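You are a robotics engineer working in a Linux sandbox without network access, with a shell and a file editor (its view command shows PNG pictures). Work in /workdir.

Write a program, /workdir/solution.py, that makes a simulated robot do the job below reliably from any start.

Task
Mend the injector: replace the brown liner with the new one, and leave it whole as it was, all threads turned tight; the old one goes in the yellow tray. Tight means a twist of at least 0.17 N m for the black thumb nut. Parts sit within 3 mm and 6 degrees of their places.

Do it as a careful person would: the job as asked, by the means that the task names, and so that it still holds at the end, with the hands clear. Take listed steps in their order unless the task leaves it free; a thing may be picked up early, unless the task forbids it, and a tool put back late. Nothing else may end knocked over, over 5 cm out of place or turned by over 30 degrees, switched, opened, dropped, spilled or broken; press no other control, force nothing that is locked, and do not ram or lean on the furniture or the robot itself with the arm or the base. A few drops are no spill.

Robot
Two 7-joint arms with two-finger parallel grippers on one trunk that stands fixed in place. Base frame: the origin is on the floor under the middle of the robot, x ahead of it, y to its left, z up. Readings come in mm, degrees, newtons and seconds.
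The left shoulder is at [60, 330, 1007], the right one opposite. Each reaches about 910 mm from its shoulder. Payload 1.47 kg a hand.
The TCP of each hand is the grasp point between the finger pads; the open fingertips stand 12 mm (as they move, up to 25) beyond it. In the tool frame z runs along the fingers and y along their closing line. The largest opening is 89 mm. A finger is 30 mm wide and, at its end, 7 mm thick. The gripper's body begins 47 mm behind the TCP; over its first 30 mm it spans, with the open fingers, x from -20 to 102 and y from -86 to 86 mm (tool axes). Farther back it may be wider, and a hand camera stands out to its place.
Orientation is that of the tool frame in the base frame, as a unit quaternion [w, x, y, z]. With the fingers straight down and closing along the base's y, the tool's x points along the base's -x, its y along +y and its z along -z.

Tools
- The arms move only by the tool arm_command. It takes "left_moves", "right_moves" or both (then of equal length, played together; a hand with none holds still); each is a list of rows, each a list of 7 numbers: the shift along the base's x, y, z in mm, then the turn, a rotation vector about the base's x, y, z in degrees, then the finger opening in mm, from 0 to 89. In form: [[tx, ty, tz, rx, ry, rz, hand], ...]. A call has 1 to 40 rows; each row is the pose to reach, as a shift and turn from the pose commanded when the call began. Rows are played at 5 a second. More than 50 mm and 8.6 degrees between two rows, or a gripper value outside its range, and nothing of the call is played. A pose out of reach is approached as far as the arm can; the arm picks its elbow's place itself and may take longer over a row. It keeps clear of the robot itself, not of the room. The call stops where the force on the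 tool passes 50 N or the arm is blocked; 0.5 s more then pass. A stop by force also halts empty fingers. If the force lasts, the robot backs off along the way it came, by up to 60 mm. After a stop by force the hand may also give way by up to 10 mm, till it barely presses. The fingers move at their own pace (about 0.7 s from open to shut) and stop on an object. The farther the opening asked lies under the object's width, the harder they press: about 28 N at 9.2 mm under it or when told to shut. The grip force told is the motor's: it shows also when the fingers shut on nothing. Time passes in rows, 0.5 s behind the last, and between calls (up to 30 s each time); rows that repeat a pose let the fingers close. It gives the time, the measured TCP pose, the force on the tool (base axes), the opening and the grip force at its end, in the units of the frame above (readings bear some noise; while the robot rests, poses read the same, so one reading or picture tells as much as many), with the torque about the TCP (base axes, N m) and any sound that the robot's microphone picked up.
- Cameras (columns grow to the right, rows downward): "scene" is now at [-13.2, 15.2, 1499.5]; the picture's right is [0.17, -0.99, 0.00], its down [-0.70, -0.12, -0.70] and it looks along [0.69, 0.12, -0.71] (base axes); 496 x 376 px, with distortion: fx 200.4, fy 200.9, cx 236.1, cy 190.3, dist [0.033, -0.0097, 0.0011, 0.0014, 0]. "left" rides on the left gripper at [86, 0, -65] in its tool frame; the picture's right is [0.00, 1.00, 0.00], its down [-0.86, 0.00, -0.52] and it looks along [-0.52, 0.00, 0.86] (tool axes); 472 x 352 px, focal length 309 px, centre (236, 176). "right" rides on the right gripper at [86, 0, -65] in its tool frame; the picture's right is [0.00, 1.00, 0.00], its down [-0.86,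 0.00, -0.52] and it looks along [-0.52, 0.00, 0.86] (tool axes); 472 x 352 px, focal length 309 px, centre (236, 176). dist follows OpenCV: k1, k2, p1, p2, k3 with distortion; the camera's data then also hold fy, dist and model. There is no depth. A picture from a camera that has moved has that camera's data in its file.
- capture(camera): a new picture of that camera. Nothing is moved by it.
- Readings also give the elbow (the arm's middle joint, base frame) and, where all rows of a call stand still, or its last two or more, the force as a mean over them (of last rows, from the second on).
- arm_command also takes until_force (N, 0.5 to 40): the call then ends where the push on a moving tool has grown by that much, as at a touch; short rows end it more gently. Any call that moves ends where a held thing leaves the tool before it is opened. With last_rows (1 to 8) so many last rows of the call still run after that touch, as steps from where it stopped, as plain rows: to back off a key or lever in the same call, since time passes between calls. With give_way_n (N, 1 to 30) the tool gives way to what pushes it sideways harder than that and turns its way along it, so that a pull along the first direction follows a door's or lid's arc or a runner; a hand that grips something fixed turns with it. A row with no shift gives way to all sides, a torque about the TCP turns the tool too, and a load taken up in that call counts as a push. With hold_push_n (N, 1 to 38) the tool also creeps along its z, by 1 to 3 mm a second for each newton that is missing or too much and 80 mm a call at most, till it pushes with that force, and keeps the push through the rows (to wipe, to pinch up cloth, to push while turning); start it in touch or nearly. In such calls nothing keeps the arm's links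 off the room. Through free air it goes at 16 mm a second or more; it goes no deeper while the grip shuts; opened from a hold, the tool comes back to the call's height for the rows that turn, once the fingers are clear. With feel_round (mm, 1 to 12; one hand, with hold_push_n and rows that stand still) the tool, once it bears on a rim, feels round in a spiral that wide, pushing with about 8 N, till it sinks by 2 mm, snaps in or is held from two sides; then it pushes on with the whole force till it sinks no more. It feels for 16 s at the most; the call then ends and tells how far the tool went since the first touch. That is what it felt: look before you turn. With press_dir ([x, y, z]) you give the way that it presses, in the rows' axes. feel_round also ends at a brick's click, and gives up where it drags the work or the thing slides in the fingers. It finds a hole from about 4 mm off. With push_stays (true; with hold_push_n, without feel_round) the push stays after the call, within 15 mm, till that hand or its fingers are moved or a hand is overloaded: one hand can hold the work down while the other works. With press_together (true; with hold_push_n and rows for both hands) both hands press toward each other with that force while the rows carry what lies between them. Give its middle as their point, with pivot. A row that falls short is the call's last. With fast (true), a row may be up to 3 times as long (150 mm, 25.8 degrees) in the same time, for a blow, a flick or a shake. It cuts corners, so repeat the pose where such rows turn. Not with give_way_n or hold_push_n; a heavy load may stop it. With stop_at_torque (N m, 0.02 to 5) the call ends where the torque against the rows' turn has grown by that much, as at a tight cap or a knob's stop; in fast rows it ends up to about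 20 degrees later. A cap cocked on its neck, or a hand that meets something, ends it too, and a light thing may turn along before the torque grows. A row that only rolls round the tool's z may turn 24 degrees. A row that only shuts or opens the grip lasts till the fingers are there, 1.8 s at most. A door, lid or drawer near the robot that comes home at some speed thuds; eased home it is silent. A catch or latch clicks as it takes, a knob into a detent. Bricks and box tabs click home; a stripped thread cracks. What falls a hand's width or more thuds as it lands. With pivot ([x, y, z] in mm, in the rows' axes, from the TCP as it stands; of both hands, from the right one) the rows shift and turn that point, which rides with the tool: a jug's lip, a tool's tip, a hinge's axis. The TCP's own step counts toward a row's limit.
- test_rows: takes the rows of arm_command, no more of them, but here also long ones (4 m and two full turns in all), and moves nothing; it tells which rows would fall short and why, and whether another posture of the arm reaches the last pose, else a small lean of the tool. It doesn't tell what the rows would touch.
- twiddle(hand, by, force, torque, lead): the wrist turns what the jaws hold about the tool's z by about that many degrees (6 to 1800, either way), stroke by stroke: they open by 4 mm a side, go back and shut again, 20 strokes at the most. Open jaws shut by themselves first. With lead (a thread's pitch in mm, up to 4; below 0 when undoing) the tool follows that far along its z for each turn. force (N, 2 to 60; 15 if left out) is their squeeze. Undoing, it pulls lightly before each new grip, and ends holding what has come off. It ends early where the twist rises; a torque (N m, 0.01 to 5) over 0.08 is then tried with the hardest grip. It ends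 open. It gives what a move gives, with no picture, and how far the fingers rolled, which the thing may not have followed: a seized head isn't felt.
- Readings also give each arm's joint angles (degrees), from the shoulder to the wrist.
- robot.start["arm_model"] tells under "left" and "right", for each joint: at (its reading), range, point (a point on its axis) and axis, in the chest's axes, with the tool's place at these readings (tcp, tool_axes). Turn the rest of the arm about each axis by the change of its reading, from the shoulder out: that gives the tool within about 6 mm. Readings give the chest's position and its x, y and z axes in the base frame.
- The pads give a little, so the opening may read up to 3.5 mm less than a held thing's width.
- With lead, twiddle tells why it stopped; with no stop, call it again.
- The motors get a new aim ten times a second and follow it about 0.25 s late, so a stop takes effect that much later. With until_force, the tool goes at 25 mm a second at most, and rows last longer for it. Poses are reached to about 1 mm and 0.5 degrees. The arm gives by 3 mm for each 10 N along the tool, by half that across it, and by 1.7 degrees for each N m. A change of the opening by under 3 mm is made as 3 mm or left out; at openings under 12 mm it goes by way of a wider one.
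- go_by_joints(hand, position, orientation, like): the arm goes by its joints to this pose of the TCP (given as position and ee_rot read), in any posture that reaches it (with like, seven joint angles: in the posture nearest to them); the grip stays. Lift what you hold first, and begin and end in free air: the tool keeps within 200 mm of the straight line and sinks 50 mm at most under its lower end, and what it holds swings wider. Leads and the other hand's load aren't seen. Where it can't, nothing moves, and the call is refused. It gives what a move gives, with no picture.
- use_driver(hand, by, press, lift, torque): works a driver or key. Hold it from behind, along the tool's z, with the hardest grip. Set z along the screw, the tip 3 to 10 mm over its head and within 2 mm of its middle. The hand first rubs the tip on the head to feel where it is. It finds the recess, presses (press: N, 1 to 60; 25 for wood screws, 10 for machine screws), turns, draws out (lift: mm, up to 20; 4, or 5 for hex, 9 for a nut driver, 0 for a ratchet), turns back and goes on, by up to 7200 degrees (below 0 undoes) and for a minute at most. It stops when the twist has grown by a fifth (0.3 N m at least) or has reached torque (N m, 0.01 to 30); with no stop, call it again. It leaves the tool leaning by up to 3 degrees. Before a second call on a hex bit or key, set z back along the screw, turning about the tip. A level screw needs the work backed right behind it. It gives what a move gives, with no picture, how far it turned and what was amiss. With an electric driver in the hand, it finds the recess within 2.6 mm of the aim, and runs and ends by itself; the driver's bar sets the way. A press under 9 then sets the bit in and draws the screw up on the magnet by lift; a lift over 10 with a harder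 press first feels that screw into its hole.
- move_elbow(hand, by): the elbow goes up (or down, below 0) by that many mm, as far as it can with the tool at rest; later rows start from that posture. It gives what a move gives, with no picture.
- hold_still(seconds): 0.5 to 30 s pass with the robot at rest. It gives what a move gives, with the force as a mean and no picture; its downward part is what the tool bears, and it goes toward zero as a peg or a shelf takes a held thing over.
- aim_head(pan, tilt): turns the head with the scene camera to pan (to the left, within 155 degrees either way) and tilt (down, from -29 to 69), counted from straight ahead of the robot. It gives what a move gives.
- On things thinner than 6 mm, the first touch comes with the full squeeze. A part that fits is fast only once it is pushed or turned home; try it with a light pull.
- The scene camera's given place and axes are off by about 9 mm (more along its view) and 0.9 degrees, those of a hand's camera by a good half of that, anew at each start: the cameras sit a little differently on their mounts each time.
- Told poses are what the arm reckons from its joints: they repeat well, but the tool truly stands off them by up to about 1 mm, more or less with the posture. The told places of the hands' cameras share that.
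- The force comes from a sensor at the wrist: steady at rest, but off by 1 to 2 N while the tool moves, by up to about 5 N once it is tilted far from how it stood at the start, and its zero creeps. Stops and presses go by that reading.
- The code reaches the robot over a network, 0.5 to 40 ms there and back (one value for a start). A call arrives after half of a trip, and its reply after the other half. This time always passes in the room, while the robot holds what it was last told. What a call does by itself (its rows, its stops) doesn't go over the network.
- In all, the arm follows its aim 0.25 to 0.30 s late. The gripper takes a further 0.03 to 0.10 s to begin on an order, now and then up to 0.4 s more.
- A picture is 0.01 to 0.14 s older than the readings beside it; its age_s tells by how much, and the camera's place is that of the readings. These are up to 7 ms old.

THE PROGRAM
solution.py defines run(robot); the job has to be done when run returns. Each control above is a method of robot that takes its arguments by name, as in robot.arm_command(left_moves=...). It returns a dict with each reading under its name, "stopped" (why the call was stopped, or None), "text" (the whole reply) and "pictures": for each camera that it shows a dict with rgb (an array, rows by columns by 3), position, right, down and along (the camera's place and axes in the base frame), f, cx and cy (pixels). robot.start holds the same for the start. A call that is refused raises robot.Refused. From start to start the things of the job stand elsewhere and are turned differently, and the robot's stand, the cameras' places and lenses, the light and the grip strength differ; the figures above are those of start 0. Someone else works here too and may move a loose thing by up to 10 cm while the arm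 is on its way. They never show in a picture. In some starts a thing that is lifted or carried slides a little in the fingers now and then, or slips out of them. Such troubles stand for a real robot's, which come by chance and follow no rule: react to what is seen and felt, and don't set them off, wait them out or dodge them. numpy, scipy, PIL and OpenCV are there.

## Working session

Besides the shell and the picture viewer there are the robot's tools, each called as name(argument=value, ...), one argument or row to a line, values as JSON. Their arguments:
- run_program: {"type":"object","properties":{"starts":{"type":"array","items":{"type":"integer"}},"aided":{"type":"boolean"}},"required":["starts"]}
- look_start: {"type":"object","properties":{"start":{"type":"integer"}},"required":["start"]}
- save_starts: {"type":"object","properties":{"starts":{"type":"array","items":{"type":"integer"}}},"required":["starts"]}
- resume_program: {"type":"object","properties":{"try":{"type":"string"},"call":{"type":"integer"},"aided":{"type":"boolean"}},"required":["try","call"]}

Start 0 reads:
clock: 0.0
left_position: [472.2, 448.7, 1053.5]
left_ee_rot: [0.0, 0.0, 1.0, 0.0]
left_ft_force: [0.0, 0.0, 0.0]
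left_ft_torque: [0.0, 0.0, 0.0]
left_width: 88.8
left_grasp_force: 0.1
left_joint angles: [-88.7, -23.9, 60.6, 112.4, 21.0, 80.5, 146.0]
left_elbow: [104.0, 234.0, 1285.0]
right_position: [456.8, -78.0, 1033.3]
right_ee_rot: [0.0, 0.001, 1.0, 0.0]
right_ft_force: [0.0, 0.0, 0.0]
right_ft_torque: [0.0, 0.0, 0.0]
right_width: 88.8
right_grasp_force: 0.0
right_joint angles: [28.3, -1.8, 4.0, 108.0, 0.1, 73.7, -147.6]
right_elbow: [96.2, -306.1, 1301.0]
chest position: [-0.1, 0.0, 1007.0]
chest axes: [[1.0, -0.0002, 0.0], [0.0002, 1.0, 0.0], [0.0, 0.0, 1.0]]
head pan, tilt: [9.7, 45.3]
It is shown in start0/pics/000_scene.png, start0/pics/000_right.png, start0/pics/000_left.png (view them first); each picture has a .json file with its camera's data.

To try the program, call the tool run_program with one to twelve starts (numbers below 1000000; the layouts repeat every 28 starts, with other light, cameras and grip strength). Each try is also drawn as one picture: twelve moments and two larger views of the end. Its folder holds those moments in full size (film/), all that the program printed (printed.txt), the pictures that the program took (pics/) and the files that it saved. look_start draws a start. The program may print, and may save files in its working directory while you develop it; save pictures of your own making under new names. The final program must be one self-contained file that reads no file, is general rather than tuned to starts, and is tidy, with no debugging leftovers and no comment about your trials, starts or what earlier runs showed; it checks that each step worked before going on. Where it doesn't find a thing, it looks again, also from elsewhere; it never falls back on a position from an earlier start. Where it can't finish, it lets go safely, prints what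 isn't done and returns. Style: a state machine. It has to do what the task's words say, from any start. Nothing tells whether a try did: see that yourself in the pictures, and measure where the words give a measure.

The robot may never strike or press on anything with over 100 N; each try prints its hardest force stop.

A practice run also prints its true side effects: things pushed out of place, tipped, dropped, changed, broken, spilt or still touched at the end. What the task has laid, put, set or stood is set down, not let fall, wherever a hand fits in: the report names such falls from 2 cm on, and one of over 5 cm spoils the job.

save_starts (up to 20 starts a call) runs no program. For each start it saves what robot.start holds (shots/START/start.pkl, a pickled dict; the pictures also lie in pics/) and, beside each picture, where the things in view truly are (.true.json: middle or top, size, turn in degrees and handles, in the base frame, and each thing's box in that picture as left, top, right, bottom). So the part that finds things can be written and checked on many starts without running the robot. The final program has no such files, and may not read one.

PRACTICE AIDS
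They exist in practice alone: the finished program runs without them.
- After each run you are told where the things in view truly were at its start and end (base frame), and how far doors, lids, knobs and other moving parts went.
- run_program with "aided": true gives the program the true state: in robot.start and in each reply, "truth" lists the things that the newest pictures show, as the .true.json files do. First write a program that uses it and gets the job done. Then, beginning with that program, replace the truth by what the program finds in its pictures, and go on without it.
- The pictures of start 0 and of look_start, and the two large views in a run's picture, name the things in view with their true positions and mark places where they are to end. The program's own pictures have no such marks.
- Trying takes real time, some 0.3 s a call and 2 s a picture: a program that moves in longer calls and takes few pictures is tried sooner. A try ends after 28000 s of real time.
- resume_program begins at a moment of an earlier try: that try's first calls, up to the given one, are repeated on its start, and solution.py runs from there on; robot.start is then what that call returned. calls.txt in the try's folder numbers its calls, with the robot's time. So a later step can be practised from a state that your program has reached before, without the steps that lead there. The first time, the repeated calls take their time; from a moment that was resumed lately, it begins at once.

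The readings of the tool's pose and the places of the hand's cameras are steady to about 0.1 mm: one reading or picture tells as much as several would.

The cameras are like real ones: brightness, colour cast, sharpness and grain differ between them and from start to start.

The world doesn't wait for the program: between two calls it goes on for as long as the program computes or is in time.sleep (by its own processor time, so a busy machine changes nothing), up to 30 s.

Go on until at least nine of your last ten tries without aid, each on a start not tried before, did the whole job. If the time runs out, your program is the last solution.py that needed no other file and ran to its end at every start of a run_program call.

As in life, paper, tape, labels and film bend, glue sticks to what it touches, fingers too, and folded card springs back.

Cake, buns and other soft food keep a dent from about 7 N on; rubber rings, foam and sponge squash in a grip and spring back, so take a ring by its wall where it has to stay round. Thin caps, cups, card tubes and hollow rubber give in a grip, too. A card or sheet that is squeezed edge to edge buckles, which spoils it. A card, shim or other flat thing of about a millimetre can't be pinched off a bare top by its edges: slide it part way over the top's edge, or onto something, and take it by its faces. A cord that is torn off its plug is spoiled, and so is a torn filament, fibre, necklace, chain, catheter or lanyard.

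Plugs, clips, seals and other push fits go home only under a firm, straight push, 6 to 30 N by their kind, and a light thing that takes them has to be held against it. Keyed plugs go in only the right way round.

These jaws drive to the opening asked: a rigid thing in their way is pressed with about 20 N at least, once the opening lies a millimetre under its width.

```bash
cd /workdir; ls -laR . | head -60; nproc; free -g; python3 -V; python3 -c "import cv2, scipy, numpy; print(cv2.__version__, scipy.__version__, numpy.__version__)"
```

```text
.:
total 16
drwxr-xr-x  4 agent agent 4096 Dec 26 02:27 .
drwxr-xr-x 22 root  root  4096 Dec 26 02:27 ..
drwxr-xr-x  2 agent agent 4096 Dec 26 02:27 pics
drwxr-xr-x  3 agent agent 4096 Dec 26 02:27 start0

./pics:
total 8
drwxr-xr-x 2 agent agent 4096 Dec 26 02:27 .
drwxr-xr-x 4 agent agent 4096 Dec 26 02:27 ..

./start0:
total 12
drwxr-xr-x 3 agent agent 4096 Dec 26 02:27 .
drwxr-xr-x 4 agent agent 4096 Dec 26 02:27 ..
drwxr-xr-x 2 agent agent 4096 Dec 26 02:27 pics

./start0/pics:
total 664
drwxr-xr-x 2 agent agent   4096 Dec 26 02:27 .
drwxr-xr-x 3 agent agent   4096 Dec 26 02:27 ..
-rw-r--r-- 1 agent agent    191 Jan  1  1970 000_left.json
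-rw-r--r-- 1 agent agent 207389 Jan  1  1970 000_left.png
-rw-r--r-- 1 agent agent    192 Jan  1  1970 000_right.json
-rw-r--r-- 1 agent agent 218754 Jan  1  1970 000_right.png
-rw-r--r-- 1 agent agent    272 Jan  1  1970 000_scene.json
-rw-r--r-- 1 agent agent 228492 Jan  1  1970 000_scene.png
2
               total        used        free      shared  buff/cache   available
Mem:               3           0           3           0           0           3
Swap:              0           0           0
Python 3.13.15
4.12.0 1.16.1 2.3.5
```

View /workdir/start0/pics/000_scene.png

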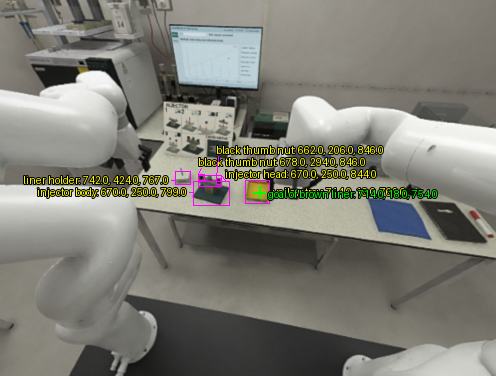

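View /workdir/start0/pics/000_right.png

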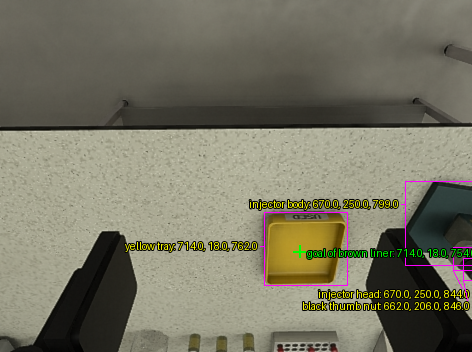

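View /workdir/start0/pics/000_left.png

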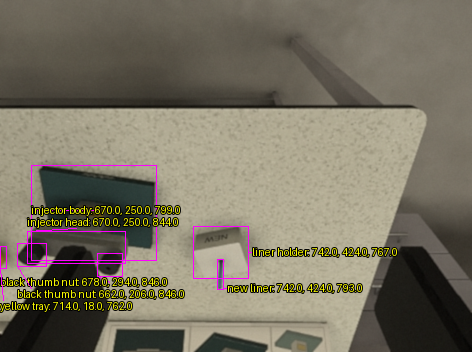

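save_starts(
  starts=[0,1,2,3,4,5,6,7,8,9,10,11,12,13,14,15,16,17,18,19],
)

```text
shots/0: start.pkl, pics/000_scene.true.json, pics/000_right.true.json, pics/000_left.true.json
shots/1: start.pkl, pics/000_scene.true.json, pics/000_right.true.json, pics/000_left.true.json
shots/2: start.pkl, pics/000_scene.true.json, pics/000_right.true.json, pics/000_left.true.json
shots/3: start.pkl, pics/000_scene.true.json, pics/000_right.true.json, pics/000_left.true.json
shots/4: start.pkl, pics/000_scene.true.json, pics/000_right.true.json, pics/000_left.true.json
shots/5: start.pkl, pics/000_scene.true.json, pics/000_right.true.json, pics/000_left.true.json
shots/6: start.pkl, pics/000_scene.true.json, pics/000_right.true.json, pics/000_left.true.json
shots/7: start.pkl, pics/000_scene.true.json, pics/000_right.true.json, pics/000_left.true.json
shots/8: start.pkl, pics/000_scene.true.json, pics/000_right.true.json, pics/000_left.true.json
shots/9: start.pkl, pics/000_scene.true.json, pics/000_right.true.json, pics/000_left.true.json
shots/10: start.pkl, pics/000_scene.true.json, pics/000_right.true.json, pics/000_left.true.json
shots/11: start.pkl, pics/000_scene.true.json, pics/000_right.true.json, pics/000_left.true.json
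shots/12: start.pkl, pics/000_scene.true.json, pics/000_right.true.json, pics/000_left.true.json
shots/13: start.pkl, pics/000_scene.true.json, pics/000_right.true.json, pics/000_left.true.json
shots/14: start.pkl, pics/000_scene.true.json, pics/000_right.true.json, pics/000_left.true.json
shots/15: start.pkl, pics/000_scene.true.json, pics/000_right.true.json, pics/000_left.true.json
shots/16: start.pkl, pics/000_scene.true.json, pics/000_right.true.json, pics/000_left.true.json
shots/17: start.pkl, pics/000_scene.true.json, pics/000_right.true.json, pics/000_left.true.json
shots/18: start.pkl, pics/000_scene.true.json, pics/000_right.true.json, pics/000_left.true.json
shots/19: start.pkl, pics/000_scene.true.json, pics/000_right.true.json, pics/000_left.true.json
```

look_start(
  start=1,
)

```text
clock: 0.0
left_position: [473.5, 390.2, 1071.8]
left_ee_rot: [0.0, 0.001, 1.0, 0.0]
left_ft_force: [0.0, 0.0, 0.0]
left_ft_torque: [0.0, 0.0, 0.0]
left_width: 88.7
left_grasp_force: 0.0
left_joint angles: [-83.2, -29.0, 58.9, 111.1, 24.6, 85.3, 150.0]
left_elbow: [91.1, 206.9, 1276.0]
right_position: [532.1, -87.2, 1013.1]
right_ee_rot: [0.0, 0.0, 1.0, 0.0]
right_ft_force: [0.0, 0.0, 0.0]
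right_ft_torque: [0.0, 0.0, 0.0]
right_width: 88.7
right_grasp_force: 0.0
right_joint angles: [4.7, 11.5, 25.1, 96.4, -5.1, 73.3, -149.2]
right_elbow: [163.1, -299.1, 1285.0]
chest position: [-0.2, -0.0, 1006.9]
chest axes: [[1.0, 0.0, 0.0], [0.0, 1.0, 0.0], [0.0, 0.0, 1.0]]
head pan, tilt: [15.3, 49.5]
pictures: runs/002_start1/pics/000_scene.png, runs/002_start1/pics/000_right.png, runs/002_start1/pics/000_left.png
```

```bash
cd /workdir; cat start0/pics/*.json
```

```text
{"position": [384.2, 448.9, 1117.5], "right": [0.0002, 1.0, 0.0011], "down": [0.855, -0.0008, 0.5187], "along": [0.5187, 0.0008, -0.855], "f": 308.8, "cx": 236.0, "cy": 176.0, "age_s": 0.035}{"position": [369.9, -77.1, 1098.1], "right": [0.002, 1.0, 0.0019], "down": [0.8551, -0.0027, 0.5185], "along": [0.5185, 0.0006, -0.8551], "f": 308.8, "cx": 236.0, "cy": 176.0, "age_s": 0.028}{"position": [-13.2, 15.2, 1499.5], "right": [0.1687, -0.9857, 0.0], "down": [-0.7005, -0.1199, -0.7035], "along": [0.6934, 0.1187, -0.7107], "f": 200.4, "cx": 236.1, "cy": 190.3, "fy": 200.9, "dist": [0.033, -0.0097, 0.0011, 0.0014, 0], "model": "radial", "age_s": 0.042}
```

save_starts(
  starts=[20,21,22,23,24,25,26,27],
)

```text
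shots/20: start.pkl, pics/000_scene.true.json, pics/000_right.true.json, pics/000_left.true.json
shots/21: start.pkl, pics/000_scene.true.json, pics/000_right.true.json, pics/000_left.true.json
shots/22: start.pkl, pics/000_scene.true.json, pics/000_right.true.json, pics/000_left.true.json
shots/23: start.pkl, pics/000_scene.true.json, pics/000_right.true.json, pics/000_left.true.json
shots/24: start.pkl, pics/000_scene.true.json, pics/000_right.true.json, pics/000_left.true.json
shots/25: start.pkl, pics/000_scene.true.json, pics/000_right.true.json, pics/000_left.true.json
shots/26: start.pkl, pics/000_scene.true.json, pics/000_right.true.json, pics/000_left.true.json
shots/27: start.pkl, pics/000_scene.true.json, pics/000_right.true.json, pics/000_left.true.json
```

```bash
cd /workdir; ls shots/0 shots/0/pics; cat shots/0/pics/*.true.json; python3 -c "
import pickle
d=pickle.load(open('shots/0/start.pkl','rb'))
for k,v in d.items():
    if k=='pictures':
        for c,p in v.items(): print(c,{a:(b if a!='rgb' else b.shape) for a,b in p.items()})
    else: print(k,v)
"
```

```text
shots/0:
pics
start.pkl

shots/0/pics:
000_left.json
000_left.png
000_left.true.json
000_right.json
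000_right.png
000_right.true.json
000_scene.json
000_scene.png
000_scene.true.json
{"time_s": 0.0, "things": [{"name": "injector body", "centre": [670.0, 250.0, 799.0], "size": [150.0, 120.0, 99.0], "yaw": -100.0, "tilt": 0, "foot_top_z": [750.0, 849.0], "box": [31, 165, 156, 260]}, {"name": "new liner", "centre": [742.0, 424.0, 793.0], "size": [6.0, 6.0, 78.0], "yaw": -76.0, "tilt": 0, "foot_top_z": [754.0, 832.0], "box": [217, 259, 223, 289]}, {"name": "injector head", "centre": [670.0, 250.0, 844.0], "size": [112.0, 30.0, 36.0], "yaw": -100.0, "tilt": 0, "foot_top_z": [826.0, 862.0], "box": [27, 231, 125, 263]}, {"name": "black thumb nut", "centre": [678.0, 294.0, 846.0], "size": [25.0, 25.0, 20.0], "yaw": -100.0, "tilt": 0, "foot_top_z": [836.0, 856.0], "box": [97, 253, 122, 276]}, {"name": "black thumb nut", "centre": [662.0, 206.0, 846.0], "size": [25.0, 25.0, 20.0], "yaw": -100.0, "tilt": 0, "foot_top_z": [836.0, 856.0], "box": [17, 243, 46, 266]}, {"name": "split scrap", "top": [714.0, 18.0, 754.0], "size": [104.0, 124.0], "yaw": -89.0}, {"name": "yellow tray", "centre": [714.0, 18.0, 762.0], "size": [110.0, 130.0, 24.0], "yaw": -89.0, "tilt": 0, "foot_top_z": [750.0, 774.0], "box": [0, 246, 6, 268]}, {"name": "liner holder", "centre": [742.0, 424.0, 767.0], "size": [70.0, 60.0, 35.0], "yaw": -76.0, "tilt": 0, "foot_top_z": [750.0, 785.0], "box": [193, 226, 248, 278]}]}{"time_s": 0.0, "things": [{"name": "injector body", "centre": [670.0, 250.0, 799.0], "size": [150.0, 120.0, 99.0], "yaw": -100.0, "tilt": 0, "foot_top_z": [750.0, 849.0], "box": [405, 181, 472, 265]}, {"name": "new liner", "centre": [742.0, 424.0, 793.0], "size": [6.0, 6.0, 78.0], "yaw": -76.0, "tilt": 0, "foot_top_z": [754.0, 832.0]}, {"name": "injector head", "centre": [670.0, 250.0, 844.0], "size":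 [112.0, 30.0, 36.0], "yaw": -100.0, "tilt": 0, "foot_top_z": [826.0, 862.0], "box": [453, 247, 472, 270]}, {"name": "black thumb nut", "centre": [678.0, 294.0, 846.0], "size": [25.0, 25.0, 20.0], "yaw": -100.0, "tilt": 0, "foot_top_z": [836.0, 856.0]}, {"name": "black thumb nut", "centre": [662.0, 206.0, 846.0], "size": [25.0, 25.0, 20.0], "yaw": -100.0, "tilt": 0, "foot_top_z": [836.0, 856.0], "box": [463, 258, 472, 280]}, {"name": "split scrap", "top": [714.0, 18.0, 754.0], "size": [104.0, 124.0], "yaw": -89.0}, {"name": "yellow tray", "centre": [714.0, 18.0, 762.0], "size": [110.0, 130.0, 24.0], "yaw": -89.0, "tilt": 0, "foot_top_z": [750.0, 774.0], "box": [264, 212, 347, 285]}, {"name": "liner holder", "centre": [742.0, 424.0, 767.0], "size": [70.0, 60.0, 35.0], "yaw": -76.0, "tilt": 0, "foot_top_z": [750.0, 785.0]}]}{"time_s": 0.0, "things": [{"name": "injector body", "centre": [670.0, 250.0, 799.0], "size": [150.0, 120.0, 99.0], "yaw": -100.0, "tilt": 0, "foot_top_z": [750.0, 849.0], "box": [193, 181, 229, 205]}, {"name": "new liner", "centre": [742.0, 424.0, 793.0], "size": [6.0, 6.0, 78.0], "yaw": -76.0, "tilt": 0, "foot_top_z": [754.0, 832.0]}, {"name": "injector head", "centre": [670.0, 250.0, 844.0], "size": [112.0, 30.0, 36.0], "yaw": -100.0, "tilt": 0, "foot_top_z": [826.0, 862.0], "box": [198, 175, 221, 186]}, {"name": "black thumb nut", "centre": [678.0, 294.0, 846.0], "size": [25.0, 25.0, 20.0], "yaw": -100.0, "tilt": 0, "foot_top_z": [836.0, 856.0], "box": [198, 174, 204, 180]}, {"name": "black thumb nut", "centre": [662.0, 206.0, 846.0], "size": [25.0, 25.0, 20.0], "yaw": -100.0, "tilt": 0, "foot_top_z": [836.0, 856.0], "box": [216, 178, 221, 184]}, {"name": "split scrap", "top": [714.0, 18.0, 754.0], "size": [104.0, 124.0], "yaw": -89.0}, {"name": "yellow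 tray", "centre": [714.0, 18.0, 762.0], "size": [110.0, 130.0, 24.0], "yaw": -89.0, "tilt": 0, "foot_top_z": [750.0, 774.0], "box": [245, 180, 269, 203]}, {"name": "liner holder", "centre": [742.0, 424.0, 767.0], "size": [70.0, 60.0, 35.0], "yaw": -76.0, "tilt": 0, "foot_top_z": [750.0, 785.0], "box": [175, 171, 190, 184]}]}stopped None
text clock: 0.0
left_position: [472.2, 448.7, 1053.5]
left_ee_rot: [0.0, 0.0, 1.0, 0.0]
left_ft_force: [0.0, 0.0, 0.0]
left_ft_torque: [0.0, 0.0, 0.0]
left_width: 88.8
left_grasp_force: 0.1
left_joint angles: [-88.7, -23.9, 60.6, 112.4, 21.0, 80.5, 146.0]
left_elbow: [104.0, 234.0, 1285.0]
right_position: [456.8, -78.0, 1033.3]
right_ee_rot: [0.0, 0.001, 1.0, 0.0]
right_ft_force: [0.0, 0.0, 0.0]
right_ft_torque: [0.0, 0.0, 0.0]
right_width: 88.8
right_grasp_force: 0.0
right_joint angles: [28.3, -1.8, 4.0, 108.0, 0.1, 73.7, -147.6]
right_elbow: [96.2, -306.1, 1301.0]
chest position: [-0.1, 0.0, 1007.0]
chest axes: [[1.0, -0.0002, 0.0], [0.0002, 1.0, 0.0], [0.0, 0.0, 1.0]]
head pan, tilt: [9.7, 45.3]
clock 0.0
left_position [472.2, 448.7, 1053.5]
left_ee_rot [0.0, 0.0, 1.0, 0.0]
left_ft_force [0.0, 0.0, 0.0]
left_ft_torque [0.0, 0.0, 0.0]
left_width 88.8
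left_grasp_force 0.1
left_joint angles [-88.7, -23.9, 60.6, 112.4, 21.0, 80.5, 146.0]
left_elbow [104.0, 234.0, 1285.0]
right_position [456.8, -78.0, 1033.3]
right_ee_rot [0.0, 0.001, 1.0, 0.0]
right_ft_force [0.0, 0.0, 0.0]
right_ft_torque [0.0, 0.0, 0.0]
right_width 88.8
right_grasp_force 0.0
right_joint angles [28.3, -1.8, 4.0, 108.0, 0.1, 73.7, -147.6]
right_elbow [96.2, -306.1, 1301.0]
chest position [-0.1, 0.0, 1007.0]
chest axes [[1.0, -0.0002, 0.0], [0.0002, 1.0, 0.0], [0.0, 0.0, 1.0]]
head pan, tilt [9.7, 45.3]
scene {'position': array([ -13.2,   15.2, 1499.5]), 'right': array([ 0.1687, -0.9857,  0.    ]), 'down': array([-0.7005, -0.1199, -0.7035]), 'along': array([ 0.6934,  0.1187, -0.7107]), 'f': 200.4, 'cx': 236.1, 'cy': 190.3, 'fy': 200.9, 'dist': array([ 0.033 , -0.0097,  0.0011,  0.0014,  0.    ]), 'model': 'radial', 'age_s': 0.042, 'rgb': (376, 496, 3)}
right {'position': array([ 369.9,  -77.1, 1098.1]), 'right': array([0.002 , 1.    , 0.0019]), 'down': array([ 0.8551, -0.0027,  0.5185]), 'along': array([ 5.185e-01,  6.000e-04, -8.551e-01]), 'f': 308.8, 'cx': 236.0, 'cy': 176.0, 'age_s': 0.028, 'rgb': (352, 472, 3)}
left {'position': array([ 384.2,  448.9, 1117.5]), 'right': array([2.0e-04, 1.0e+00, 1.1e-03]), 'down': array([ 8.550e-01, -8.000e-04,  5.187e-01]), 'along': array([ 5.187e-01,  8.000e-04, -8.550e-01]), 'f': 308.8, 'cx': 236.0, 'cy': 176.0, 'age_s': 0.035, 'rgb': (352, 472, 3)}
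arm_model {'left': {'at': [-88.7, -23.86, 60.56, 112.43, 20.97, 80.47, 146.01], 'range': [[-175.0, 175.0], [-116.0, 118.0], [-175.0, 175.0], [-3.0, 181.0], [-175.0, 175.0], [-95.0, 178.0], [-175.0, 175.0]], 'point': [[60.0, 330.0, 0.0], [60.0, 330.0, 0.0], [57.3, 211.5, 268.0], [103.6, 234.0, 278.4], [409.0, 406.6, 293.2], [409.0, 406.6, 293.2], [472.1, 449.1, 196.3]], 'axis': [[0.0, 0.0, -1.0], [-0.9997, 0.0227, 0.0], [0.0092, 0.4045, -0.9145], [-0.4733, 0.8074, 0.3523], [-0.8178, -0.5514, 0.1651], [-0.5592, 0.8291, -0.0007], [-0.0008, 0.0003, 1.0]], 'slides': [False, False, False, False, False, False, False], 'tcp': [472.2, 449.0, 46.5], 'tool_axes': [[-1.0, -0.0002, -0.0008], [-0.0002, 1.0, -0.0003], [0.0008, -0.0003, -1.0]]}, 'right': {'at': [28.35, -1.78, 4.0, 108.0, 0.13, 73.74, -147.6], 'range': [[-175.0, 175.0], [-116.0, 118.0], [-175.0, 175.0], [-3.0, 181.0], [-175.0, 175.0], [-95.0, 178.0], [-175.0, 175.0]], 'point': [[60.0, -330.0, 0.0], [60.0, -330.0, 0.0], [52.0, -334.3, 292.9], [96.3, -306.2, 294.5], [392.5, -118.7, 273.2], [392.5, -118.7, 273.2], [456.8, -78.1, 176.3]], 'axis': [[0.0, 0.0, 1.0], [-0.4748, 0.8801, 0.0], [-0.0273, -0.0147, 0.9995], [-0.535, 0.8448, -0.0022], [0.8115, 0.5132, -0.2793], [-0.5345, 0.8452, 0.0001], [0.0005, 0.0004, -1.0]], 'slides': [False, False, False, False, False, False, False], 'tcp': [456.8, -78.0, 26.5], 'tool_axes': [[-1.0, 0.0015, -0.0005], [0.0015, 1.0, 0.0004], [0.0005, 0.0004, -1.0]]}}
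```

```bash
cd /workdir; python3 -c "
import json,pickle
for s in range(28):
    seen={}
    for c in ['scene','left','right']:
        for t in json.load(open(f'shots/{s}/pics/000_{c}.true.json'))['things']:
            k=(t['name'],tuple(t.get('centre',t.get('top'))))
            seen[k]=t
    d=pickle.load(open(f'shots/{s}/start.pkl','rb'))
    print(s,d['left_position'],d['right_position'],d['head pan, tilt'], d['chest position'])
    for k,t in seen.items():
        if t['name']=='split scrap': continue
        print('   ',t['name'],k[1],t['size'],t['yaw'],t.get('foot_top_z'))
" | head -150
```

```text
0 [472.2, 448.7, 1053.5] [456.8, -78.0, 1033.3] [9.7, 45.3] [-0.1, 0.0, 1007.0]
    injector body (670.0, 250.0, 799.0) [150.0, 120.0, 99.0] -100.0 [750.0, 849.0]
    new liner (742.0, 424.0, 793.0) [6.0, 6.0, 78.0] -76.0 [754.0, 832.0]
    injector head (670.0, 250.0, 844.0) [112.0, 30.0, 36.0] -100.0 [826.0, 862.0]
    black thumb nut (678.0, 294.0, 846.0) [25.0, 25.0, 20.0] -100.0 [836.0, 856.0]
    black thumb nut (662.0, 206.0, 846.0) [25.0, 25.0, 20.0] -100.0 [836.0, 856.0]
    yellow tray (714.0, 18.0, 762.0) [110.0, 130.0, 24.0] -89.0 [750.0, 774.0]
    liner holder (742.0, 424.0, 767.0) [70.0, 60.0, 35.0] -76.0 [750.0, 785.0]
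1 [473.5, 390.2, 1071.8] [532.1, -87.2, 1013.1] [15.3, 49.5] [-0.2, -0.0, 1006.9]
    injector body (589.0, 226.0, 799.0) [150.0, 120.0, 99.0] -63.0 [750.0, 849.0]
    new liner (634.0, 410.0, 793.0) [6.0, 6.0, 78.0] -107.0 [754.0, 832.0]
    injector head (589.0, 226.0, 844.0) [112.0, 30.0, 36.0] -63.0 [826.0, 862.0]
    black thumb nut (569.0, 266.0, 846.0) [25.0, 25.0, 20.0] -63.0 [836.0, 856.0]
    black thumb nut (609.0, 186.0, 846.0) [25.0, 25.0, 20.0] -63.0 [836.0, 856.0]
    yellow tray (609.0, -14.0, 762.0) [110.0, 130.0, 24.0] -54.0 [750.0, 774.0]
    liner holder (634.0, 410.0, 767.0) [70.0, 60.0, 35.0] -107.0 [750.0, 785.0]
    headspace cap (855.0, -60.0, 821.0) [21.0, 22.0, 11.0] -90.0 [815.0, 826.0]
    headspace cap (863.0, -112.0, 821.0) [21.0, 22.0, 11.0] -90.0 [815.0, 826.0]
    headspace cap (855.0, -164.0, 821.0) [21.0, 22.0, 11.0] -90.0 [815.0, 826.0]
    headspace vial (855.0, -60.0, 787.0) [22.0, 22.0, 74.0] -90.0 [750.0, 823.0]
    headspace vial (863.0, -112.0, 787.0) [22.0, 22.0, 74.0] -90.0 [750.0, 823.0]
    headspace vial (855.0, -164.0, 787.0) [22.0, 22.0, 74.0] -90.0 [750.0, 823.0]
    vial cap (854.0, 0.0, 782.0) [12.0, 12.0, 7.0] -90.0 [779.0, 786.0]
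    sample vial (854.0, 0.0, 768.0) [12.0, 12.0, 31.0] -90.0 [753.0, 784.0]
2 [359.5, 291.4, 1094.5] [460.7, -38.7, 1112.6] [4.4, 45.5] [0.0, 0.1, 1006.9]
    injector body (733.0, 204.0, 799.0) [150.0, 120.0, 99.0] -91.0 [750.0, 849.0]
    new liner (681.0, 358.0, 793.0) [6.0, 6.0, 78.0] -94.0 [754.0, 832.0]
    injector head (733.0, 204.0, 844.0) [112.0, 30.0, 36.0] -91.0 [826.0, 862.0]
    black thumb nut (733.0, 249.0, 846.0) [25.0, 25.0, 20.0] -91.0 [836.0, 856.0]
    black thumb nut (732.0, 159.0, 846.0) [25.0, 25.0, 20.0] -91.0 [836.0, 856.0]
    yellow tray (645.0, -85.0, 762.0) [110.0, 130.0, 24.0] -84.0 [750.0, 774.0]
3 [450.2, 286.5, 1010.8] [380.7, -92.6, 1085.3] [-4.6, 39.2] [0.2, -0.0, 1006.9]
    injector body (567.0, 80.0, 799.0) [150.0, 120.0, 99.0] -83.0 [750.0, 849.0]
    new liner (683.0, 311.0, 793.0) [6.0, 6.0, 78.0] -95.0 [754.0, 832.0]
    injector head (567.0, 80.0, 844.0) [112.0, 30.0, 36.0] -83.0 [826.0, 862.0]
    black thumb nut (561.0, 125.0, 846.0) [25.0, 25.0, 20.0] -83.0 [836.0, 856.0]
    black thumb nut (572.0, 36.0, 846.0) [25.0, 25.0, 20.0] -83.0 [836.0, 856.0]
    liner holder (683.0, 311.0, 767.0) [70.0, 60.0, 35.0] -95.0 [750.0, 785.0]
    yellow tray (643.0, -135.0, 762.0) [110.0, 130.0, 24.0] -94.0 [750.0, 774.0]
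4 [407.5, 219.1, 1053.6] [377.3, -104.8, 1064.1] [-2.2, 49.4] [0.1, 0.0, 1007.0]
    injector body (606.0, 79.0, 799.0) [150.0, 120.0, 99.0] -62.0 [750.0, 849.0]
    new liner (614.0, 277.0, 793.0) [6.0, 6.0, 78.0] -95.0 [754.0, 832.0]
    injector head (606.0, 79.0, 844.0) [112.0, 30.0, 36.0] -62.0 [826.0, 862.0]
    black thumb nut (585.0, 119.0, 846.0) [25.0, 25.0, 20.0] -62.0 [836.0, 856.0]
    black thumb nut (627.0, 39.0, 846.0) [25.0, 25.0, 20.0] -62.0 [836.0, 856.0]
    liner holder (614.0, 277.0, 767.0) [70.0, 60.0, 35.0] -95.0 [750.0, 785.0]
    yellow tray (629.0, -180.0, 762.0) [110.0, 130.0, 24.0] -112.0 [750.0, 774.0]
5 [442.6, 137.1, 1036.5] [367.6, -134.1, 1098.3] [0.9, 51.2] [0.1, 0.2, 1006.8]
    injector body (549.0, 16.0, 799.0) [150.0, 120.0, 99.0] -120.0 [750.0, 849.0]
    new liner (631.0, 223.0, 793.0) [6.0, 6.0, 78.0] -82.0 [754.0, 832.0]
    injector head (549.0, 16.0, 844.0) [112.0, 30.0, 36.0] -120.0 [826.0, 862.0]
    black thumb nut (571.0, 55.0, 846.0) [25.0, 25.0, 20.0] -120.0 [836.0, 856.0]
    black thumb nut (526.0, -23.0, 846.0) [25.0, 25.0, 20.0] -120.0 [836.0, 856.0]
    liner holder (631.0, 223.0, 767.0) [70.0, 60.0, 35.0] -82.0 [750.0, 785.0]
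    yellow tray (642.0, -209.0, 762.0) [110.0, 130.0, 24.0] -83.0 [750.0, 774.0]
6 [473.8, 347.9, 1032.8] [378.9, -98.9, 1095.2] [9.9, 51.7] [-0.0, 0.0, 1006.9]
    injector body (520.0, 132.0, 799.0) [150.0, 120.0, 99.0] -51.0 [750.0, 849.0]
    new liner (598.0, 370.0, 793.0) [6.0, 6.0, 78.0] -81.0 [754.0, 832.0]
    injector head (520.0, 132.0, 844.0) [112.0, 30.0, 36.0] -51.0 [826.0, 862.0]
    black thumb nut (492.0, 166.0, 846.0) [25.0, 25.0, 20.0] -51.0 [836.0, 856.0]
    black thumb nut (549.0, 97.0, 846.0) [25.0, 25.0, 20.0] -51.0 [836.0, 856.0]
    liner holder (598.0, 370.0, 767.0) [70.0, 60.0, 35.0] -81.0 [750.0, 785.0]
    yellow tray (571.0, -70.0, 762.0) [110.0, 130.0, 24.0] -85.0 [750.0, 774.0]
    injector leaflet (818.0, 338.0, 883.0) [420.0, 193.0, 265.0] -85.0 [750.0, 1015.0]
7 [356.5, 162.4, 1097.5] [379.9, -94.1, 1116.2] [-0.4, 50.5] [0.1, -0.0, 1007.1]
    injector body (573.0, 80.0, 799.0) [150.0, 120.0, 99.0] -35.0 [750.0, 849.0]
    new liner (618.0, 262.0, 793.0) [6.0, 6.0, 78.0] -97.0 [754.0, 832.0]
    injector head (573.0, 80.0, 844.0) [112.0, 30.0, 36.0] -35.0 [826.0, 862.0]
    black thumb nut (536.0, 106.0, 846.0) [25.0, 25.0, 20.0] -35.0 [836.0, 856.0]
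    black thumb nut (610.0, 54.0, 846.0) [25.0, 25.0, 20.0] -35.0 [836.0, 856.0]
    liner holder (618.0, 262.0, 767.0) [70.0, 60.0, 35.0] -97.0 [750.0, 785.0]
8 [384.9, 257.2, 1070.1] [388.2, -49.0, 1052.3] [7.6, 50.2] [-0.0, 0.1, 1007.0]
    injector body (549.0, 195.0, 799.0) [150.0, 120.0, 99.0] -63.0 [750.0, 849.0]
    new liner (640.0, 364.0, 793.0) [6.0, 6.0, 78.0] -101.0 [754.0, 832.0]
    injector head (549.0, 195.0, 844.0) [112.0, 30.0, 36.0] -63.0 [826.0, 862.0]
    black thumb nut (529.0, 235.0, 846.0) [25.0, 25.0, 20.0] -63.0 [836.0, 856.0]
    black thumb nut (569.0, 154.0, 846.0) [25.0, 25.0, 20.0] -63.0 [836.0, 856.0]
    yellow tray (614.0, -70.0, 762.0) [110.0, 130.0, 24.0] -100.0 [750.0, 774.0]
    liner holder (640.0, 364.0, 767.0) [70.0, 60.0, 35.0] -101.0 [750.0, 785.0]
9 [414.3, 207.2, 1047.8] [383.4, -79.5, 1085.6] [9.5, 48.8] [0.1, 0.0, 1006.9]
    injector body (576.0, 119.0, 799.0) [150.0, 120.0, 99.0] -69.0 [750.0, 849.0]
    new liner (670.0, 362.0, 793.0) [6.0, 6.0, 78.0] -82.0 [754.0, 832.0]
    injector head (576.0, 119.0, 844.0) [112.0, 30.0, 36.0] -69.0 [826.0, 862.0]
    black thumb nut (560.0, 161.0, 846.0) [25.0, 25.0, 20.0] -69.0 [836.0, 856.0]
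    black thumb nut (592.0, 77.0, 846.0) [25.0, 25.0, 20.0] -69.0 [836.0, 856.0]
    yellow tray (626.0, -100.0, 762.0) [110.0, 130.0, 24.0] -82.0 [750.0, 774.0]
    liner holder (670.0, 362.0, 767.0) [70.0, 60.0, 35.0] -82.0 [750.0, 785.0]
10 [475.4, 245.3, 1009.9] [358.8, -157.5, 1104.7] [-1.1, 50.3] [-0.1, -0.0, 1007.0]
    injector body (582.0, 39.0, 799.0) [150.0, 120.0, 99.0] -55.0 [750.0, 849.0]
    new liner (592.0, 268.0, 793.0) [6.0, 6.0, 78.0] -109.0 [754.0, 832.0]
    injector head (582.0, 39.0, 844.0) [112.0, 30.0, 36.0] -55.0 [826.0, 862.0]
    black thumb nut (556.0, 76.0, 846.0) [25.0, 25.0, 20.0] -55.0 [836.0, 856.0]
    black thumb nut (608.0, 2.0, 846.0) [25.0, 25.0, 20.0] -55.0 [836.0, 856.0]
    liner holder (592.0, 268.0, 767.0) [70.0, 60.0, 35.0] -109.0 [750.0, 785.0]
    injector leaflet (833.0, 213.0, 883.0) [420.0, 193.0, 265.0] -80.0 [750.0, 1015.0]
    yellow tray (581.0, -136.0, 762.0) [110.0, 130.0, 24.0] -98.0 [750.0, 774.0]
11 [487.7, 425.0, 1057.9] [455.5, -84.1, 1040.1] [12.8, 47.6] [-0.1, -0.0, 1006.9]
    injector body (651.0, 209.0, 799.0) [150.0, 120.0, 99.0] -142.0 [750.0, 849.0]
    new liner (671.0, 353.0, 793.0) [6.0, 6.0, 78.0] -90.0 [754.0, 832.0]
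    injector head (651.0, 209.0, 844.0) [112.0, 30.0, 36.0] -142.0 [826.0, 862.0]
    black thumb nut (686.0, 237.0, 846.0) [25.0, 25.0, 20.0] -142.0 [836.0, 856.0]
    black thumb nut (615.0, 182.0, 846.0) [25.0, 25.0, 20.0] -142.0 [836.0, 856.0]
    liner holder (671.0, 353.0, 767.0) [70.0, 60.0, 35.0] -90.0 [750.0, 785.0]
    yellow tray (683.0, -38.0, 762.0) [110.0, 130.0, 24.0] -75.0 [750.0, 774.0]
12 [428.2, 175.9, 1035.1] [447.6, -117.5, 1047.6] [-2.2, 41.7] [-0.0, 0.1, 1007.1]
    injector body (516.0, 68.0, 799.0) [150.0, 120.0, 99.0] -109.0 [750.0, 849.0]
    new liner (581.0, 250.0, 793.0) [6.0, 6.0, 78.0] -89.0 [754.0, 832.0]
    injector head (516.0, 68.0, 844.0) [112.0, 30.0, 36.0] -109.0 [826.0, 862.0]
    black thumb nut (531.0, 110.0, 846.0) [25.0, 25.0, 20.0] -109.0 [836.0, 856.0]
    black thumb nut (501.0, 25.0, 846.0) [25.0, 25.0, 20.0] -109.0 [836.0, 856.0]
    yellow tray (536.0, -201.0, 762.0) [110.0, 130.0, 24.0] -99.0 [750.0, 774.0]
    liner holder (581.0, 250.0, 767.0) [70.0, 60.0, 35.0] -89.0 [750.0, 785.0]
    headspace cap (805.0, -210.0, 821.0) [21.0, 22.0, 11.0] -90.0 [815.0, 826.0]
    vial cap (804.0, -93.0, 782.0) [12.0, 12.0, 7.0] -90.0 [779.0, 786.0]
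    vial cap (804.0, -151.0, 782.0) [12.0, 12.0, 7.0] -90.0 [779.0, 786.0]
    vial cap (804.0, -50.0, 782.0) [12.0, 12.0, 7.0] -90.0 [779.0, 786.0]
13 [405.3, 223.3, 1054.9] [414.7, -206.8, 1058.6] [-8.1, 49.8] [-0.1, 0.1, 1007.1]
    injector body (609.0, 43.0, 799.0) [150.0, 120.0, 99.0] -115.0 [750.0, 849.0]
    new liner (582.0, 202.0, 793.0) [6.0, 6.0, 78.0] -96.0 [754.0, 832.0]
    injector head (609.0, 43.0, 844.0) [112.0, 30.0, 36.0] -115.0 [826.0, 862.0]
    black thumb nut (627.0, 84.0, 846.0) [25.0, 25.0, 20.0] -115.0 [836.0, 856.0]
    black thumb nut (590.0, 3.0, 846.0) [25.0, 25.0, 20.0] -115.0 [836.0, 856.0]
    liner holder (582.0, 202.0, 767.0) [70.0, 60.0, 35.0] -96.0 [750.0, 785.0]
    yellow tray (584.0, -238.0, 762.0) [110.0, 130.0, 24.0] -115.0 [750.0, 774.0]
14 [434.3, 159.9, 1031.1] [352.4, -172.6, 1101.6] [7.4, 39.7] [-0.2, 0.2, 1007.1]
    injector body (661.0, -52.0, 799.0) [150.0, 120.0, 99.0] -78.0 [750.0, 849.0]
    new liner (704.0, 227.0, 793.0) [6.0, 6.0, 78.0] -102.0 [754.0, 832.0]
    injector head (661.0, -52.0, 844.0) [112.0, 30.0, 36.0] -78.0 [826.0, 862.0]
    black thumb nut (652.0, -8.0, 846.0) [25.0, 25.0, 20.0] -78.0 [836.0, 856.0]
    black thumb nut (671.0, -96.0, 846.0) [25.0, 25.0, 20.0] -78.0 [836.0, 856.0]
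    liner holder (704.0, 227.0, 767.0) [70.0, 60.0, 35.0] -102.0 [750.0, 785.0]
15 [406.7, 220.8, 1093.1] [362.9, -146.6, 1093.7] [8.0, 51.9] [-0.1, -0.0, 1006.9]
    injector body (586.0, 48.0, 799.0) [150.0, 120.0, 99.0] -106.0 [750.0, 849.0]
    new liner (559.0, 276.0, 793.0) [6.0, 6.0, 78.0] -72.0 [754.0, 832.0]
    injector head (586.0, 48.0, 844.0) [112.0, 30.0, 36.0] -106.0 [826.0, 862.0]
    black thumb nut (598.0, 91.0, 846.0) [25.0, 25.0, 20.0] -106.0 [836.0, 856.0]
    black thumb nut (574.0, 4.0, 846.0) [25.0, 25.0, 20.0] -106.0 [836.0, 856.0]
    liner holder (559.0, 276.0, 767.0) [70.0, 60.0, 35.0] -72.0 [750.0, 785.0]
    yellow tray (521.0, -156.0, 762.0) [110.0, 130.0, 24.0] -127.0 [750.0, 774.0]
16 [430.5, 170.1, 1021.3] [468.3, -164.1, 1010.8] [0.3, 48.5] [-0.1, 0.0, 1006.9]
    injector body (599.0, 65.0, 799.0) [150.0, 120.0, 99.0] -127.0 [750.0, 849.0]
    new liner (684.0, 251.0, 793.0) [6.0, 6.0, 78.0] -107.0 [754.0, 832.0]
    injector head (599.0, 65.0, 844.0) [112.0, 30.0, 36.0] -127.0 [826.0, 862.0]
    black thumb nut (626.0, 101.0, 846.0) [25.0, 25.0, 20.0] -127.0 [836.0, 856.0]
    black thumb nut (572.0, 29.0, 846.0) [25.0, 25.0, 20.0] -127.0 [836.0, 856.0]
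    yellow tray (625.0, -183.0, 762.0) [110.0, 130.0, 24.0] -82.0 [750.0, 774.0]
    liner holder (684.0, 251.0, 767.0) [70.0, 60.0, 35.0] -107.0 [750.0, 785.0]
17 [446.5, 292.9, 1034.1] [451.6, -100.0, 1011.7] [6.2, 51.8] [-0.0, 0.0, 1006.8]
    injector body (532.0, 117.0, 799.0) [150.0, 120.0, 99.0] -67.0 [750.0, 849.0]
    new liner (621.0, 354.0, 793.0) [6.0, 6.0, 78.0] -83.0 [754.0, 832.0]Exception ignored on flushing sys.stdout:
BrokenPipeError: [Errno 32] Broken pipe
```

```bash
cd /workdir; mkdir -p tmp; python3 -c "
import pickle,numpy as np
from PIL import Image
for g in range(2):
  W=Image.new('RGB',(496*4,376*4))
  for i in range(14):
    s=g*14+i
    d=pickle.load(open(f'shots/{s}/start.pkl','rb'))
    W.paste(Image.fromarray(d['pictures']['scene']['rgb']),((i%4)*496,(i//4)*376))
  W.save(f'tmp/scenes{g}.png')
"
```

```text
(no output)
```

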